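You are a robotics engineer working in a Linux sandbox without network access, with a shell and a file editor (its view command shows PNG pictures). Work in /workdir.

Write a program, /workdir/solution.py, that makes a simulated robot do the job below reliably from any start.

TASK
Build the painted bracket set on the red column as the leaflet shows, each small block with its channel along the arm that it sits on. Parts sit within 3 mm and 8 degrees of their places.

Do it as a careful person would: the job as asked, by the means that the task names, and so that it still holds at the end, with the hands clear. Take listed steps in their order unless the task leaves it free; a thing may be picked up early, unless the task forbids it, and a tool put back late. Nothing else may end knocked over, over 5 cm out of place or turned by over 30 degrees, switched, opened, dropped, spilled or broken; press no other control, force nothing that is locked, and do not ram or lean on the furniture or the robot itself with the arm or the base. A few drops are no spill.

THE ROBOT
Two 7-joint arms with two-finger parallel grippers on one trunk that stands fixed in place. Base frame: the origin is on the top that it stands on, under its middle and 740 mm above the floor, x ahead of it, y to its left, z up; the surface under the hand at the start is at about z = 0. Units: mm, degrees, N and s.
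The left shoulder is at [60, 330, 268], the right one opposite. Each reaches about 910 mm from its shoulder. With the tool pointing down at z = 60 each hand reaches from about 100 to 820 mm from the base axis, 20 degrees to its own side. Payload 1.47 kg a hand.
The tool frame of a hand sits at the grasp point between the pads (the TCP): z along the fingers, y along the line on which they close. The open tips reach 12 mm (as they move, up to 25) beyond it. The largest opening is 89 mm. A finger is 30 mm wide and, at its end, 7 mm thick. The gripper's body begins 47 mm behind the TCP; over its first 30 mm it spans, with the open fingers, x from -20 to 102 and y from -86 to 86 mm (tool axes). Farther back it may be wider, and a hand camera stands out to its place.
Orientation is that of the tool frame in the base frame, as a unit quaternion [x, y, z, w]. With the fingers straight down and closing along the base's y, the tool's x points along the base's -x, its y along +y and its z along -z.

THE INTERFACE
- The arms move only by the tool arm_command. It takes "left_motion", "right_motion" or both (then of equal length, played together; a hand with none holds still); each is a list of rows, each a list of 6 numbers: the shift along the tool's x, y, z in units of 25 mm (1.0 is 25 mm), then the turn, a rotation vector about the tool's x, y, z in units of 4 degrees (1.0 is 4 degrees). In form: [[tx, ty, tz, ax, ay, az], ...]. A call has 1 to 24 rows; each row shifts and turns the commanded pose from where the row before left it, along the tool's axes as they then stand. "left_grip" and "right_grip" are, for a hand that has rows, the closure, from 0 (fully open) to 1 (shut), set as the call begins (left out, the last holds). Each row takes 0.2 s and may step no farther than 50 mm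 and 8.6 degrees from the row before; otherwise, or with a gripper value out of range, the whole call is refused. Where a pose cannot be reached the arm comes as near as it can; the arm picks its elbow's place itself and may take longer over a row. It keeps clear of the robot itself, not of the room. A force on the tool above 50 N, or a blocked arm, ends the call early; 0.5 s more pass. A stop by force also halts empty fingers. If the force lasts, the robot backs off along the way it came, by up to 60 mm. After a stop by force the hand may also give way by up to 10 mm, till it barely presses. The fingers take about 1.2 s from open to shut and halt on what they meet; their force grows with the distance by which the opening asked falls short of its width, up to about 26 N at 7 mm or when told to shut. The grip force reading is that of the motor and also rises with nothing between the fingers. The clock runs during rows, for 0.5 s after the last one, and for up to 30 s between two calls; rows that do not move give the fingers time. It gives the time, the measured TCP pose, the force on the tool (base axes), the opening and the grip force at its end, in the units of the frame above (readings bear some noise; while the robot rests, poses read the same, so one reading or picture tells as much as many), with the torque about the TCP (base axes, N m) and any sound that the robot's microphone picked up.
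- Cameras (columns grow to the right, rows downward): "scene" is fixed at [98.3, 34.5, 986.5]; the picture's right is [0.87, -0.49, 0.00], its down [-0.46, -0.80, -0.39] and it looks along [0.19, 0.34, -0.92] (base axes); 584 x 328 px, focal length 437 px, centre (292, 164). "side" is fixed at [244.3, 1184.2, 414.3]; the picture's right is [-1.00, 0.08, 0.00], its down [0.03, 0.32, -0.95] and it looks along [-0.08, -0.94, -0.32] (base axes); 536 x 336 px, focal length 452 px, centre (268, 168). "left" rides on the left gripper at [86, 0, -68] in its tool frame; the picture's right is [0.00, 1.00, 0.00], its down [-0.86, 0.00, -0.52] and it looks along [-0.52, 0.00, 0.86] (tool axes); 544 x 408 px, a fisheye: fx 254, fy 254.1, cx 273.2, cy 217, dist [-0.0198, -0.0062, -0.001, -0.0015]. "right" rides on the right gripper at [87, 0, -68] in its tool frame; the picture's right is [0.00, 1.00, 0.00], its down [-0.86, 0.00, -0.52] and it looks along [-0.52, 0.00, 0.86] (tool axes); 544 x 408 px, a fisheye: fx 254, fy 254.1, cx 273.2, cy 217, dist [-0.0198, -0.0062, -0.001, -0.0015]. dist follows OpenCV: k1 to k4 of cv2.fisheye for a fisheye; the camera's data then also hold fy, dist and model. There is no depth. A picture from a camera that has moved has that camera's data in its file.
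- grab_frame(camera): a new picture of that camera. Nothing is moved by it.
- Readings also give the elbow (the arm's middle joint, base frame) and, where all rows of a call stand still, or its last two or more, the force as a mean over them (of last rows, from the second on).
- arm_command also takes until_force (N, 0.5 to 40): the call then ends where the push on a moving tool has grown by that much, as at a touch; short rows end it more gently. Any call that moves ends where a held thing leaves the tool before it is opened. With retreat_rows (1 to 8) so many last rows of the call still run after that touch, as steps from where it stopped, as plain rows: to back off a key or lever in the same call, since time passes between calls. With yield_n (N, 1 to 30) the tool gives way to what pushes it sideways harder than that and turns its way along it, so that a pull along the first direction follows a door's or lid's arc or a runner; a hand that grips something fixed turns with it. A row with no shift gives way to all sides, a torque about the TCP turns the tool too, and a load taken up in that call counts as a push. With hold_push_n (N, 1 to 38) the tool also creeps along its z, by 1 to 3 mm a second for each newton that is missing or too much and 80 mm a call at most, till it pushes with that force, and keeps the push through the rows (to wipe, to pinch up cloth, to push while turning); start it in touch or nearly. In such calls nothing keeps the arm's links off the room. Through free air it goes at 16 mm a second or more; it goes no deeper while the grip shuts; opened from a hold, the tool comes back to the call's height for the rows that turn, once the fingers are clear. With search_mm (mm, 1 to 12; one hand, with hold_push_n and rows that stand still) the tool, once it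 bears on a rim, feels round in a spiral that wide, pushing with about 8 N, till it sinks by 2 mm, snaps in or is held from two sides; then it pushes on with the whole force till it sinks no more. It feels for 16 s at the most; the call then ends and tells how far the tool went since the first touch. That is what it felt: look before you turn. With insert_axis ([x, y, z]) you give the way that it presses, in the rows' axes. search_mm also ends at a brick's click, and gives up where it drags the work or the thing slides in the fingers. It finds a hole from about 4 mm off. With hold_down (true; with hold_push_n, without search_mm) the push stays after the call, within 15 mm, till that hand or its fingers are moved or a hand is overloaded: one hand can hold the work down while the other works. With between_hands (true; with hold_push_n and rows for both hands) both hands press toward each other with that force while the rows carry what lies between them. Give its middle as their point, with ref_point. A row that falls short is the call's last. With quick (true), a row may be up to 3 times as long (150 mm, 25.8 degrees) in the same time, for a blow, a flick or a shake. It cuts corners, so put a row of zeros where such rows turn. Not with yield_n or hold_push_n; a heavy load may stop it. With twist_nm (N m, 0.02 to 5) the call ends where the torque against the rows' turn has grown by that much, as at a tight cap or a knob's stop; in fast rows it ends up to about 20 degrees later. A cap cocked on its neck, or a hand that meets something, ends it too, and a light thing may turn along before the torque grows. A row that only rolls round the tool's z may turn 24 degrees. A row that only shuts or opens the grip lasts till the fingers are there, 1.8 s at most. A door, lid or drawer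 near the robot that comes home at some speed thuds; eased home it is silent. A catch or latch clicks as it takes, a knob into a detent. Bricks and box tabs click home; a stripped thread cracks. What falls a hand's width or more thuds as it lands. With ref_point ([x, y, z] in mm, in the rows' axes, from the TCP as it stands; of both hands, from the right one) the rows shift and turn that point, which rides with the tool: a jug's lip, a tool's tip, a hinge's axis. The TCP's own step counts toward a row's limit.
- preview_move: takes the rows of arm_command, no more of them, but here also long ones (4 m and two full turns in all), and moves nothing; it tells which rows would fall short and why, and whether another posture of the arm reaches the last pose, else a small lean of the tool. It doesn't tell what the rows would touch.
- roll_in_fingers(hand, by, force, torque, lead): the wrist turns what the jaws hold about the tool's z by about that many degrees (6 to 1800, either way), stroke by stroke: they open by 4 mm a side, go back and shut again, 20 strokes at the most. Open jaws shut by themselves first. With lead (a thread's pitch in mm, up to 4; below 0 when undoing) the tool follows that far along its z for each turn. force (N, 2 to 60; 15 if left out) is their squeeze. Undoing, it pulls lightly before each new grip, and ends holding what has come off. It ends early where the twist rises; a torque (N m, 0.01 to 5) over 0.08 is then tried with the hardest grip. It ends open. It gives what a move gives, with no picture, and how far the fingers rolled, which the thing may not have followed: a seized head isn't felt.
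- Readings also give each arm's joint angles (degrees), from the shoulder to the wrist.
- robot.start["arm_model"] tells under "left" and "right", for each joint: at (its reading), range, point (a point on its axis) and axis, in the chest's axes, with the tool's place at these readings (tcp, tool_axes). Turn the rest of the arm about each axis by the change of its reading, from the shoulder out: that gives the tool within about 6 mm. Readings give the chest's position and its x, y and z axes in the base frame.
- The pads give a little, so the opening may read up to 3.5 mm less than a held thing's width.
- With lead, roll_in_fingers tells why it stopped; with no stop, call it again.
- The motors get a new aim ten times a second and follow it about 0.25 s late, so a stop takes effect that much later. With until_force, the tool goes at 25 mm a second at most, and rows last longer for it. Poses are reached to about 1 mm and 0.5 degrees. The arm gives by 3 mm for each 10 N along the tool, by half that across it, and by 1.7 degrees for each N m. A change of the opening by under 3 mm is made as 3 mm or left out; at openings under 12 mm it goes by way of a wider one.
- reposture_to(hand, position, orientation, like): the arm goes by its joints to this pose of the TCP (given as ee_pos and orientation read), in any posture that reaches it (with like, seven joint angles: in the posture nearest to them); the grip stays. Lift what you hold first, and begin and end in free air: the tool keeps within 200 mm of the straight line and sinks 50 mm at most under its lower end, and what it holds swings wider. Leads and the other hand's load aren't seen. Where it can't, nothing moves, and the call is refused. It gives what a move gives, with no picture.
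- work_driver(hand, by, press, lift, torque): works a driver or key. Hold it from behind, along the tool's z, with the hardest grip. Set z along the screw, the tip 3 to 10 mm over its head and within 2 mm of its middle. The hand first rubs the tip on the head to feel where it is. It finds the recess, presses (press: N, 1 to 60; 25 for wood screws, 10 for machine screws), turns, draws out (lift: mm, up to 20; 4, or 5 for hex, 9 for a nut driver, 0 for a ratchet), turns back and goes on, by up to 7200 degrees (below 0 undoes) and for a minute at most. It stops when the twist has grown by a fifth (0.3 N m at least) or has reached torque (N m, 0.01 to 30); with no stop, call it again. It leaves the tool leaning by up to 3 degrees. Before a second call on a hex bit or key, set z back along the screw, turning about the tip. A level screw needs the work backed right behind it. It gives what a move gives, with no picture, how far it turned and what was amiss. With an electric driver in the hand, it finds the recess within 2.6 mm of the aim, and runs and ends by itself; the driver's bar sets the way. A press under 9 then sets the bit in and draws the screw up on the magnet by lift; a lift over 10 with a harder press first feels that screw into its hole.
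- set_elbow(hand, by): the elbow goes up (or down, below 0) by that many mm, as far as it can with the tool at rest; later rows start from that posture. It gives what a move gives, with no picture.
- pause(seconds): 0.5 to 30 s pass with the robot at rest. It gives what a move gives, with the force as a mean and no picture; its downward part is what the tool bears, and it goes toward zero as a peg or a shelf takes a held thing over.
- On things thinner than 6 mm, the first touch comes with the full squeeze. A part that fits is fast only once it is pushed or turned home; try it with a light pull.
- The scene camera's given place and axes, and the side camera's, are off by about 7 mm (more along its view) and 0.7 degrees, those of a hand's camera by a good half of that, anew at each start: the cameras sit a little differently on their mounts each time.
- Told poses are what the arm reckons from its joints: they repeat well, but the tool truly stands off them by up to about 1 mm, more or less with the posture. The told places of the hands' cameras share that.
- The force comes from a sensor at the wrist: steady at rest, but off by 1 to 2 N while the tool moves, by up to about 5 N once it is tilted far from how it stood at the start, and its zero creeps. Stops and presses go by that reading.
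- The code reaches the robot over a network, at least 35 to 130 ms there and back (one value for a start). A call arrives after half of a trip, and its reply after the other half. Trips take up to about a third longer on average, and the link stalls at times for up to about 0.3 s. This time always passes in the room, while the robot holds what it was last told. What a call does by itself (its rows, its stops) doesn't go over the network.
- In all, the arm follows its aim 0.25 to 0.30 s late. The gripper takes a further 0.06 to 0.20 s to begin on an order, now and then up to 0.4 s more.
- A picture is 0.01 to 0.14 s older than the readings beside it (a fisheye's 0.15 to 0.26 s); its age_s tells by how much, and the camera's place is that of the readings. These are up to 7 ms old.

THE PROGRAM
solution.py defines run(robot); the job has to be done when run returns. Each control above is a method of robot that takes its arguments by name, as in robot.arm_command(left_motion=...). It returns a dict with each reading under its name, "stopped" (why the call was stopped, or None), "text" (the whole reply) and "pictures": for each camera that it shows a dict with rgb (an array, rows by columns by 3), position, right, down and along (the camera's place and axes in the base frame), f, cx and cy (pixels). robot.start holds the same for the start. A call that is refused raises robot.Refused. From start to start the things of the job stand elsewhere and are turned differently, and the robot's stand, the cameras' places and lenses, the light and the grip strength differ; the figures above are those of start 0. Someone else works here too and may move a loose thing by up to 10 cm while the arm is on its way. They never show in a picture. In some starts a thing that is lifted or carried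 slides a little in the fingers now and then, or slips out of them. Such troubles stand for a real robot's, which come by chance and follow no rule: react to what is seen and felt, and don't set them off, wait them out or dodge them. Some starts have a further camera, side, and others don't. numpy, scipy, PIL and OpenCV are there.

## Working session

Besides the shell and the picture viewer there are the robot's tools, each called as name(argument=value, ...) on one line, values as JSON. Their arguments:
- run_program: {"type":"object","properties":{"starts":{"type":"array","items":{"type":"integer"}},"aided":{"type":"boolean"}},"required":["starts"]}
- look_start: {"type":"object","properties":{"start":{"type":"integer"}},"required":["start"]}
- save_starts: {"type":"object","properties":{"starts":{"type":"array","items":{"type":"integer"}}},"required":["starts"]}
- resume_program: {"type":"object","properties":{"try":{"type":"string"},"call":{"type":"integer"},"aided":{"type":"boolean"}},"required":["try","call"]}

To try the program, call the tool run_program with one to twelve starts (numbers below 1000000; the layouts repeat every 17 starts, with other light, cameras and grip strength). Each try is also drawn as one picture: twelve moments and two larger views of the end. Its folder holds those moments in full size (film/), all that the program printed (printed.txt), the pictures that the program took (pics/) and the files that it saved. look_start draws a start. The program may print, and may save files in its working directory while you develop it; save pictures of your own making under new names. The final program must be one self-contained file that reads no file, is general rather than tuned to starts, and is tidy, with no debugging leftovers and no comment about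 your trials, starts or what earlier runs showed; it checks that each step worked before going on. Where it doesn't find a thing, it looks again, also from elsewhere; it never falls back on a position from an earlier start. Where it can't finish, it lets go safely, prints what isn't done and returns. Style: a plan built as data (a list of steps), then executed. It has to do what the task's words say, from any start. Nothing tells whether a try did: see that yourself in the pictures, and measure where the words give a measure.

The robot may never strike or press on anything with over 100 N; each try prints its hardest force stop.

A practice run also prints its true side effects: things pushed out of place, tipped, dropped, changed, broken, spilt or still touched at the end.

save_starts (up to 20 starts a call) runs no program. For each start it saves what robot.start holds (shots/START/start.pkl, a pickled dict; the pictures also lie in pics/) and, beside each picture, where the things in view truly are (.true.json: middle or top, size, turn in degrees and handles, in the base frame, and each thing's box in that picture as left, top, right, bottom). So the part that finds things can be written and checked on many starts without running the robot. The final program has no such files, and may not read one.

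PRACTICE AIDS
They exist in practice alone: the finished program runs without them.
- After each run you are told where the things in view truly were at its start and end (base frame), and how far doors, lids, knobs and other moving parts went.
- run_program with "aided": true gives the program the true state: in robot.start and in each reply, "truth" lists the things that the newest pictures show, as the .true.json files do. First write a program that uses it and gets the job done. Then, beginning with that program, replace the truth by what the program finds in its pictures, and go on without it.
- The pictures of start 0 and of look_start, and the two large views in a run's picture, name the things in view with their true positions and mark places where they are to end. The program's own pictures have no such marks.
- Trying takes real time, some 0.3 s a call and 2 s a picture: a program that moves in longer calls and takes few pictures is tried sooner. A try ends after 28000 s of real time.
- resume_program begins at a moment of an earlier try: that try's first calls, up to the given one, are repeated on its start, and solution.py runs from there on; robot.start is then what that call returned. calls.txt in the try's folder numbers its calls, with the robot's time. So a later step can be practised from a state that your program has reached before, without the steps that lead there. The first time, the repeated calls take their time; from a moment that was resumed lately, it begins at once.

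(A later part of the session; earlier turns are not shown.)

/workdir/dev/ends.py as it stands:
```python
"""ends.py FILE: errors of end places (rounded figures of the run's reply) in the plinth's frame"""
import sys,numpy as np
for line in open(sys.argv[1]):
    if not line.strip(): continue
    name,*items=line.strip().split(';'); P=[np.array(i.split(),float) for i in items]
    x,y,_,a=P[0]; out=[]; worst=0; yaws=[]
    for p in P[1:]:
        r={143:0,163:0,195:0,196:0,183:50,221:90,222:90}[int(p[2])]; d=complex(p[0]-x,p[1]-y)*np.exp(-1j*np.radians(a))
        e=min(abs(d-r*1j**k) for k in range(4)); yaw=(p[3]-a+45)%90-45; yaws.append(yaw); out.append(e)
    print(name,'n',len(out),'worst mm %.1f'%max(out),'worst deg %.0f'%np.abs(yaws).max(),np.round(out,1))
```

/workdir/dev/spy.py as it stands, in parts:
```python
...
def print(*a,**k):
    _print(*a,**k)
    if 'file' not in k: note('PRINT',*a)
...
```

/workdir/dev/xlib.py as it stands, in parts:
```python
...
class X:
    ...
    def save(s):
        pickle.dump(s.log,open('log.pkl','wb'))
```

View /workdir/v/ends043.png

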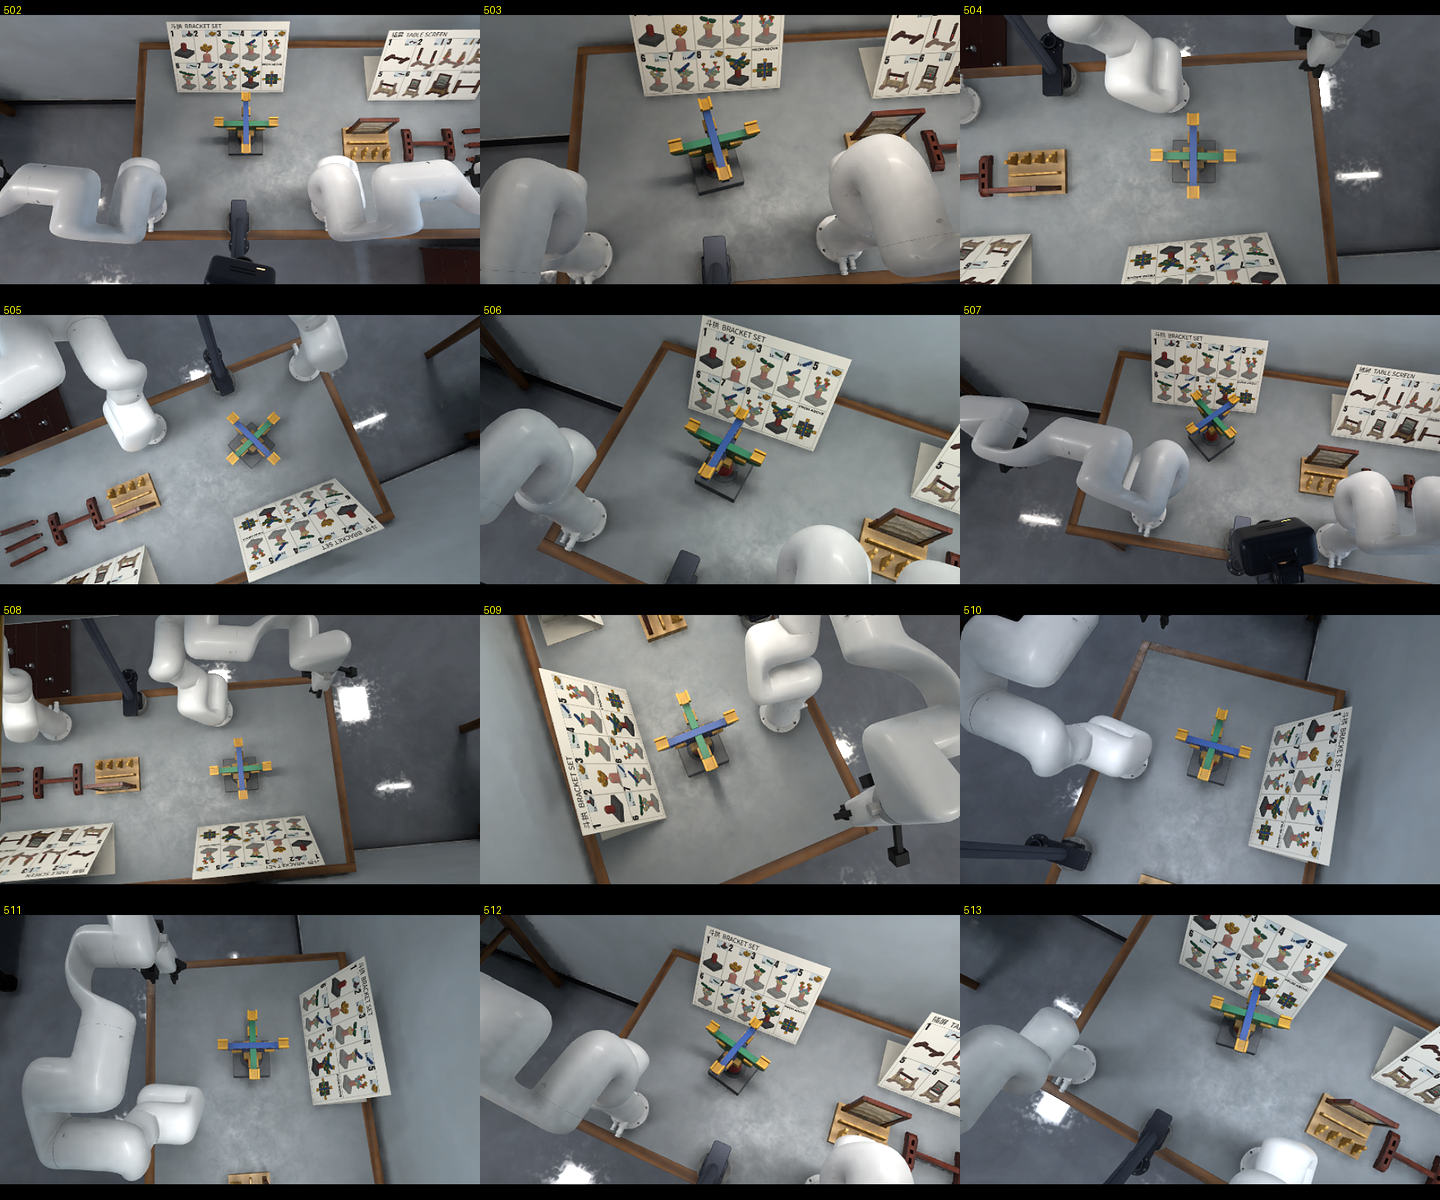

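run_program(starts=[514,515,516,517,518])

```text
start 514: the program ran to its end; ended at 1541 s after 1099 calls; force stops 0; side effects: none; picture: runs/044_start514/film.png
truly, at the start (base frame, mm): column plinth middle [377.0, 54.0, 69.0], turned -177.0 degrees; large cap block middle [299.0, 189.0, 18.0], turned 17.0 degrees; short green arm middle [175.0, 125.0, 17.0], turned -146.0 degrees; short blue arm middle [382.0, 247.0, 17.0], turned 87.0 degrees; small block middle [460.0, -85.0, 11.0], turned 10.0 degrees; small block middle [456.0, -237.0, 11.0], turned 162.0 degrees; small block middle [267.0, -24.0, 11.0], turned -149.0 degrees; small block middle [86.0, -52.0, 11.0], turned 39.0 degrees; long green arm middle [235.0, 366.0, 23.0], turned -127.0 degrees; long blue arm middle [480.0, 212.0, 23.0], turned 93.0 degrees; small block middle [334.0, -68.0, 11.0], turned 124.0 degrees; small block middle [363.0, -126.0, 11.0], turned -67.0 degrees; small block middle [304.0, -197.0, 11.0], turned -48.0 degrees; small block middle [128.0, 43.0, 11.0], turned -101.0 degrees; leaflet middle [613.0, 27.0, 133.0], turned -91.0 degrees; marble slab middle [338.0, -385.0, 89.0], turned -90.0 degrees
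truly, at the end (base frame, mm): column plinth middle [377.0, 54.0, 69.0], turned -177.0 degrees; large cap block middle [377.0, 54.0, 143.0], turned 3.0 degrees; short green arm middle [377.0, 55.0, 163.0], turned 93.0 degrees; short blue arm middle [377.0, 54.0, 163.0], turned 3.0 degrees; small block middle [327.0, 52.0, 183.0], turned 2.0 degrees; small block middle [287.0, 51.0, 221.0], turned -177.0 degrees; small block middle [379.0, 5.0, 183.0], turned 93.0 degrees; small block middle [466.0, 58.0, 221.0], turned 2.0 degrees; long green arm middle [377.0, 54.0, 195.0], turned -88.0 degrees; long blue arm middle [377.0, 54.0, 195.0], turned -178.0 degrees; small block middle [375.0, 104.0, 183.0], turned 92.0 degrees; small block middle [427.0, 57.0, 183.0], turned -177.0 degrees; small block middle [381.0, -36.0, 221.0], turned -88.0 degrees; small block middle [374.0, 144.0, 221.0], turned 92.0 degrees; screen stand middle [288.0, -620.0, 14.0], turned -90.0 degrees; carved bracket middle [244.0, -445.0, 46.0], turned 180.0 degrees
Setback at the short blue arm: the short blue arm does not go in
The bracket set is built.

start 515: the program ran to its end; ended at 1150 s after 843 calls; force stops 0; side effects: none; picture: runs/044_start515/film.png
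truly, at the start (base frame, mm): column plinth middle [364.0, 198.0, 69.0], turned 7.0 degrees; large cap block middle [285.0, 3.0, 18.0], turned 0.0 degrees; short green arm middle [311.0, 467.0, 17.0], turned -82.0 degrees; short blue arm middle [427.0, 374.0, 17.0], turned -90.0 degrees; small block middle [297.0, -122.0, 11.0], turned 148.0 degrees; small block middle [122.0, 175.0, 11.0], turned -104.0 degrees; small block middle [504.0, -149.0, 11.0], turned -42.0 degrees; small block middle [147.0, -126.0, 11.0], turned -144.0 degrees; long green arm middle [178.0, 455.0, 23.0], turned -36.0 degrees; long blue arm middle [376.0, 440.0, 23.0], turned -92.0 degrees; small block middle [202.0, 133.0, 11.0], turned 145.0 degrees; small block middle [134.0, 20.0, 11.0], turned 67.0 degrees; small block middle [277.0, 67.0, 11.0], turned -115.0 degrees; small block middle [416.0, -23.0, 11.0], turned -119.0 degrees; leaflet middle [576.0, 171.0, 133.0], turned -95.0 degrees; marble slab middle [338.0, -285.0, 89.0], turned -90.0 degrees
truly, at the end (base frame, mm): column plinth middle [364.0, 198.0, 69.0], turned 7.0 degrees; large cap block middle [364.0, 198.0, 143.0], turned -83.0 degrees; short green arm middle [364.0, 198.0, 163.0], turned -83.0 degrees; short blue arm middle [364.0, 198.0, 163.0], turned 7.0 degrees; small block middle [375.0, 109.0, 221.0], turned -82.0 degrees; small block middle [413.0, 204.0, 183.0], turned -173.0 degrees; small block middle [274.0, 187.0, 221.0], turned 7.0 degrees; small block middle [453.0, 209.0, 221.0], turned 7.0 degrees; long green arm middle [364.0, 199.0, 195.0], turned -83.0 degrees; long blue arm middle [363.0, 198.0, 195.0], turned -173.0 degrees; small block middle [370.0, 149.0, 183.0], turned 97.0 degrees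; small block middle [353.0, 288.0, 221.0], turned 98.0 degrees; small block middle [358.0, 248.0, 183.0], turned 97.0 degrees; small block middle [314.0, 192.0, 183.0], turned -173.0 degrees; grooved post middle [225.0, -733.0, 9.0], turned 87.0 degrees; grooved post middle [286.0, -733.0, 9.0], turned 93.0 degrees
The bracket set is built.

start 516: the program ran to its end; ended at 1325 s after 970 calls; force stops 0; side effects: none; picture: runs/044_start516/film.png
truly, at the start (base frame, mm): column plinth middle [232.0, 16.0, 69.0], turned 13.0 degrees; large cap block middle [420.0, -188.0, 18.0], turned -179.0 degrees; short green arm middle [264.0, 249.0, 17.0], turned 86.0 degrees; short blue arm middle [554.0, 225.0, 17.0], turned -132.0 degrees; small block middle [458.0, 15.0, 11.0], turned -51.0 degrees; small block middle [225.0, -276.0, 11.0], turned 0.0 degrees; small block middle [241.0, -141.0, 11.0], turned -166.0 degrees; small block middle [411.0, -261.0, 11.0], turned -68.0 degrees; long green arm middle [89.0, 148.0, 23.0], turned -84.0 degrees; long blue arm middle [356.0, 168.0, 23.0], turned 102.0 degrees; small block middle [470.0, -321.0, 11.0], turned 65.0 degrees; small block middle [336.0, -101.0, 11.0], turned -117.0 degrees; small block middle [432.0, -102.0, 11.0], turned -85.0 degrees; small block middle [341.0, -229.0, 11.0], turned -58.0 degrees; leaflet middle [620.0, -71.0, 133.0], turned -91.0 degrees; marble slab middle [338.0, -485.0, 89.0], turned -90.0 degrees
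truly, at the end (base frame, mm): column plinth middle [232.0, 16.0, 69.0], turned 13.0 degrees; large cap block middle [231.0, 16.0, 143.0], turned -167.0 degrees; short green arm middle [231.0, 16.0, 163.0], turned 103.0 degrees; short blue arm middle [231.0, 16.0, 163.0], turned -167.0 degrees; small block middle [182.0, 5.0, 183.0], turned 13.0 degrees; small block middle [251.0, -71.0, 221.0], turned -77.0 degrees; small block middle [242.0, -32.0, 183.0], turned -77.0 degrees; small block middle [143.0, -3.0, 221.0], turned 13.0 degrees; long green arm middle [231.0, 16.0, 195.0], turned -77.0 degrees; long blue arm middle [231.0, 16.0, 195.0], turned 13.0 degrees; small block middle [318.0, 37.0, 221.0], turned 13.0 degrees; small block middle [220.0, 65.0, 183.0], turned 103.0 degrees; small block middle [280.0, 28.0, 183.0], turned 13.0 degrees; small block middle [211.0, 104.0, 221.0], turned -77.0 degrees; carved bracket middle [244.0, -545.0, 46.0], turned 180.0 degrees; carved bracket middle [244.0, -505.0, 46.0], turned 180.0 degrees
Setback at the lower block 2: the small block is no longer in its place
The bracket set is built.

start 517: the program ran to its end; ended at 1202 s after 867 calls; force stops 0; side effects: none; picture: runs/044_start517/film.png
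truly, at the start (base frame, mm): column plinth middle [322.0, 501.0, 69.0], turned -107.0 degrees; large cap block middle [505.0, 278.0, 18.0], turned 147.0 degrees; short green arm middle [251.0, 679.0, 17.0], turned 104.0 degrees; short blue arm middle [465.0, 626.0, 17.0], turned -92.0 degrees; small block middle [101.0, 483.0, 11.0], turned 71.0 degrees; small block middle [325.0, 293.0, 11.0], turned 27.0 degrees; small block middle [156.0, 279.0, 11.0], turned 148.0 degrees; small block middle [159.0, 375.0, 11.0], turned 145.0 degrees; long green arm middle [84.0, 645.0, 23.0], turned -123.0 degrees; long blue arm middle [385.0, 703.0, 23.0], turned -106.0 degrees; small block middle [263.0, 371.0, 11.0], turned 2.0 degrees; small block middle [194.0, 556.0, 11.0], turned 9.0 degrees; small block middle [406.0, 221.0, 11.0], turned 159.0 degrees; small block middle [287.0, 157.0, 11.0], turned -40.0 degrees; marble slab middle [338.0, 15.0, 89.0], turned -90.0 degrees; carved panel middle [292.0, 15.0, 25.0], turned -90.0 degrees
truly, at the end (base frame, mm): column plinth middle [322.0, 501.0, 69.0], turned -107.0 degrees; large cap block middle [323.0, 501.0, 143.0], turned 73.0 degrees; short green arm middle [323.0, 501.0, 163.0], turned 73.0 degrees; short blue arm middle [323.0, 501.0, 163.0], turned -17.0 degrees; small block middle [350.0, 587.0, 221.0], turned -107.0 degrees; small block middle [371.0, 486.0, 183.0], turned -17.0 degrees; small block middle [297.0, 415.0, 221.0], turned -108.0 degrees; small block middle [308.0, 453.0, 183.0], turned 73.0 degrees; long green arm middle [323.0, 501.0, 195.0], turned -107.0 degrees; long blue arm middle [323.0, 501.0, 195.0], turned 163.0 degrees; small block middle [338.0, 548.0, 183.0], turned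 -107.0 degrees; small block middle [275.0, 515.0, 183.0], turned -17.0 degrees; small block middle [238.0, 528.0, 221.0], turned -18.0 degrees; small block middle [410.0, 474.0, 221.0], turned -18.0 degrees; grooved post middle [225.0, -433.0, 9.0], turned 87.0 degrees
The bracket set is built.

start 518: the program ran to its end; ended at 1257 s after 922 calls; force stops 0; side effects: none; picture: runs/044_start518/film.png
truly, at the start (base frame, mm): column plinth middle [382.0, 7.0, 69.0], turned -82.0 degrees; large cap block middle [502.0, -322.0, 18.0], turned 150.0 degrees; short green arm middle [186.0, 221.0, 17.0], turned 122.0 degrees; short blue arm middle [428.0, 171.0, 17.0], turned 6.0 degrees; small block middle [322.0, -260.0, 11.0], turned 174.0 degrees; small block middle [215.0, -15.0, 11.0], turned -68.0 degrees; small block middle [267.0, -74.0, 11.0], turned 99.0 degrees; small block middle [410.0, -248.0, 11.0], turned -155.0 degrees; long green arm middle [255.0, 283.0, 23.0], turned -89.0 degrees; long blue arm middle [325.0, 256.0, 23.0], turned 95.0 degrees; small block middle [141.0, -56.0, 11.0], turned 77.0 degrees; small block middle [375.0, -182.0, 11.0], turned 13.0 degrees; small block middle [291.0, -177.0, 11.0], turned -33.0 degrees; small block middle [293.0, -354.0, 11.0], turned 168.0 degrees; leaflet middle [602.0, 0.0, 133.0], turned -90.0 degrees
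truly, at the end (base frame, mm): column plinth middle [382.0, 7.0, 69.0], turned -82.0 degrees; large cap block middle [382.0, 7.0, 143.0], turned -172.0 degrees; short green arm middle [382.0, 7.0, 163.0], turned 98.0 degrees; short blue arm middle [381.0, 7.0, 163.0], turned 8.0 degrees; small block middle [292.0, -6.0, 221.0], turned -172.0 degrees; small block middle [388.0, -42.0, 183.0], turned -82.0 degrees; small block middle [374.0, 57.0, 183.0], turned -82.0 degrees; small block middle [394.0, -82.0, 221.0], turned 98.0 degrees; long green arm middle [381.0, 7.0, 195.0], turned -82.0 degrees; long blue arm middle [381.0, 7.0, 195.0], turned -172.0 degrees; small block middle [369.0, 96.0, 221.0], turned -82.0 degrees; small block middle [332.0, 0.0, 183.0], turned 8.0 degrees; small block middle [431.0, 14.0, 183.0], turned -172.0 degrees; small block middle [470.0, 20.0, 221.0], turned 8.0 degrees; carved bracket middle [244.0, -545.0, 46.0], turned 180.0 degrees; carved bracket middle [244.0, -505.0, 46.0], turned 180.0 degrees
The bracket set is built.
```

```bash
cd /workdir; cat > dev/ends044.txt <<'E'
514;377 54 69 -177;377 54 143 3;377 55 163 93;377 54 163 3;327 52 183 2;287 51 221 -177;379 5 183 93;466 58 221 2;377 54 195 -88;377 54 195 -178;375 104 183 92;427 57 183 -177;381 -36 221 -88;374 144 221 92
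515;364 198 69 7;364 198 143 -83;364 198 163 -83;364 198 163 7;375 109 221 -82;413 204 183 -173;274 187 221 7;453 209 221 7;364 199 195 -83;363 198 195 -173;370 149 183 97;353 288 221 98;358 248 183 97;314 192 183 -173
516;232 16 69 13;231 16 143 -167;231 16 163 103;231 16 163 -167;182 5 183 13;251 -71 221 -77;242 -32 183 -77;143 -3 221 13;231 16 195 -77;231 16 195 13;318 37 221 13;220 65 183 103;280 28 183 13;211 104 221 -77
517;322 501 69 -107;323 501 143 73;323 501 163 73;323 501 163 -17;350 587 221 -107;371 486 183 -17;297 415 221 -108;308 453 183 73;323 501 195 -107;323 501 195 163;338 548 183 -107;275 515 183 -17;238 528 221 -18;410 474 221 -18
518;382 7 69 -82;382 7 143 -172;382 7 163 98;381 7 163 8;292 -6 221 -172;388 -42 183 -82;374 57 183 -82;394 -82 221 98;381 7 195 -82;381 7 195 -172;369 96 221 -82;332 0 183 8;431 14 183 -172;470 20 221 8
E
OMP_NUM_THREADS=1 python dev/ends.py dev/ends044.txt; python - <<'E'
import numpy as np, glob
from PIL import Image, ImageDraw
for line in open('dev/ends044.txt'):
    name,*items=line.strip().split(';'); P=[np.array(i.split(),float) for i in items]; x,y=P[0][:2]
    B=[p for p in P[1:] if p[2] in (183,221,222)]
    off=[(p[3]-np.degrees(np.arctan2(p[1]-y,p[0]-x))+90)%180-90 for p in B]
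    print(name,len(B),'channel worst %.1f deg'%np.abs(off).max())
ims=[]
for s in range(514,519):
    f=sorted(glob.glob(f'runs/044_start{s}/film/*.png'))[-1]; im=Image.open(f).convert('RGB')
    im=im.resize((480,int(480*im.height/im.width)),Image.LANCZOS).point(lambda v:min(255,int(v*1.4))); ImageDraw.Draw(im).text((4,4),str(s),fill='yellow'); ims.append(im)
w,h=ims[0].size; M=Image.new('RGB',(3*w,2*h))
for i,im in enumerate(ims): M.paste(im,(i%3*w,i//3*h))
M.save('v/ends044.png')
E
cmp solution.py runs/044_start518/solution.py && echo same; grep -H Setback runs/04[34]_start*/printed.txt | cut -c1-170
```

```text
514 n 13 worst mm 1.7 worst deg 1 [0.  1.  0.  0.6 1.7 1.1 1.1 0.  0.  0.6 0.4 0.7 1.7]
515 n 13 worst mm 1.0 worst deg 1 [0.  0.  0.  0.3 0.6 0.7 0.3 1.  1.  0.6 0.7 0.4 0.4]
516 n 13 worst mm 1.9 worst deg 0 [1.  1.  1.  1.3 1.4 1.4 1.8 1.  1.  1.9 0.8 1.  0.8]
517 n 13 worst mm 2.2 worst deg 1 [1.  1.  1.  1.7 1.2 1.3 0.6 1.  1.  1.6 1.  2.2 2.1]
518 n 13 worst mm 1.2 worst deg 0 [0.  0.  1.  1.  1.1 1.1 0.5 1.  1.  0.5 0.5 0.5 1.2]
514 8 channel worst 1.1 deg
515 8 channel worst 1.0 deg
516 8 channel worst 1.2 deg
517 8 channel worst 1.8 deg
518 8 channel worst 1.1 deg
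same
runs/043_start502/printed.txt:Setback at the long green arm: the long green arm does not sit in the fingers as it should
runs/043_start502/printed.txt:Setback at the long blue arm: the right arm did not arrive: stopped in row 5 (right hand): the held thing left the tool; the commanded pose 
runs/043_start505/printed.txt:Setback at the cap block: the small block is no longer in its place
runs/043_start505/printed.txt:Setback at the long blue arm: the left arm did not arrive: stopped in row 3 (left hand): the held thing left the tool; the commanded pose is
runs/043_start507/printed.txt:Setback at the short blue arm: the right arm did not arrive: stopped in row 5 (right hand): the held thing left the tool; the commanded pose
runs/043_start507/printed.txt:Setback at the lower block 4: the lower block 4 does not sit in its place
runs/043_start507/printed.txt:Setback at the upper block 2: the upper block 2 does not sit in its place
runs/043_start509/printed.txt:Setback at the cap block: the cap block is no longer in its place
runs/043_start509/printed.txt:Setback at the long green arm: the long green arm cannot be gripped that way
runs/043_start509/printed.txt:Setback at the upper block 4: the left arm did not arrive: stopped (left hand): the held thing left the tool; the commanded pose is now the 
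runs/044_start514/printed.txt:Setback at the short blue arm: the short blue arm does not go in
runs/044_start516/printed.txt:Setback at the lower block 2: the small block is no longer in its place
```

View /workdir/v/ends044.png

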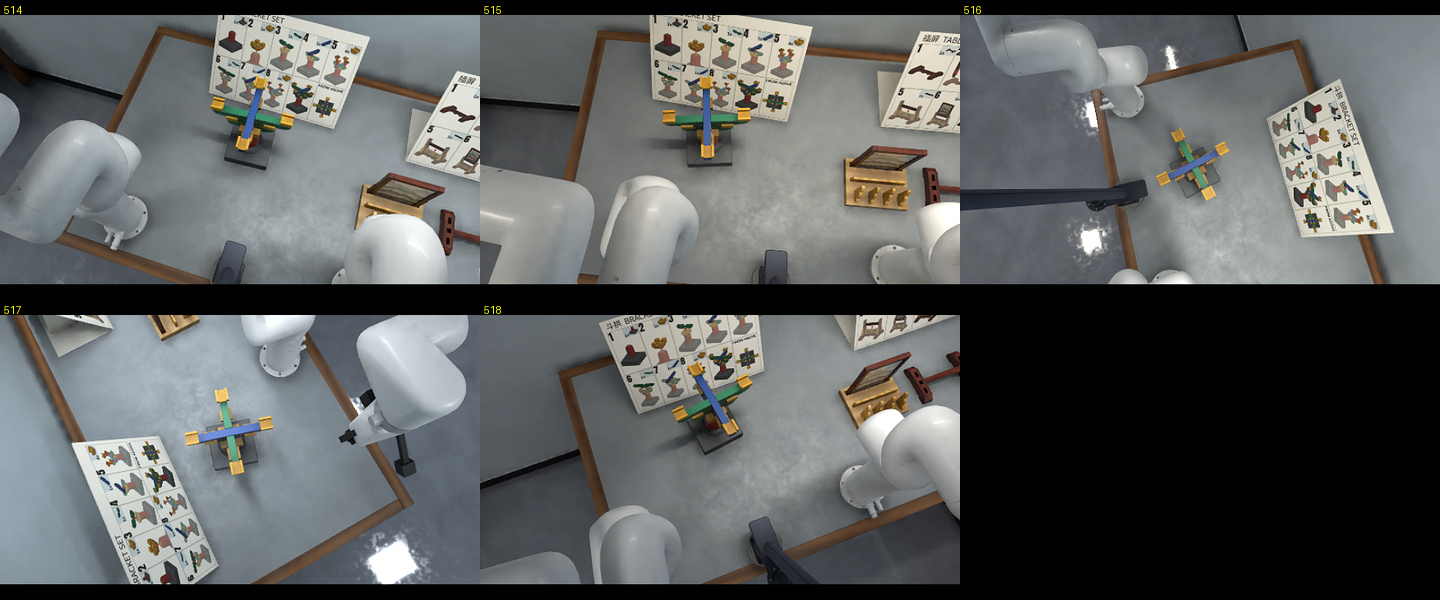

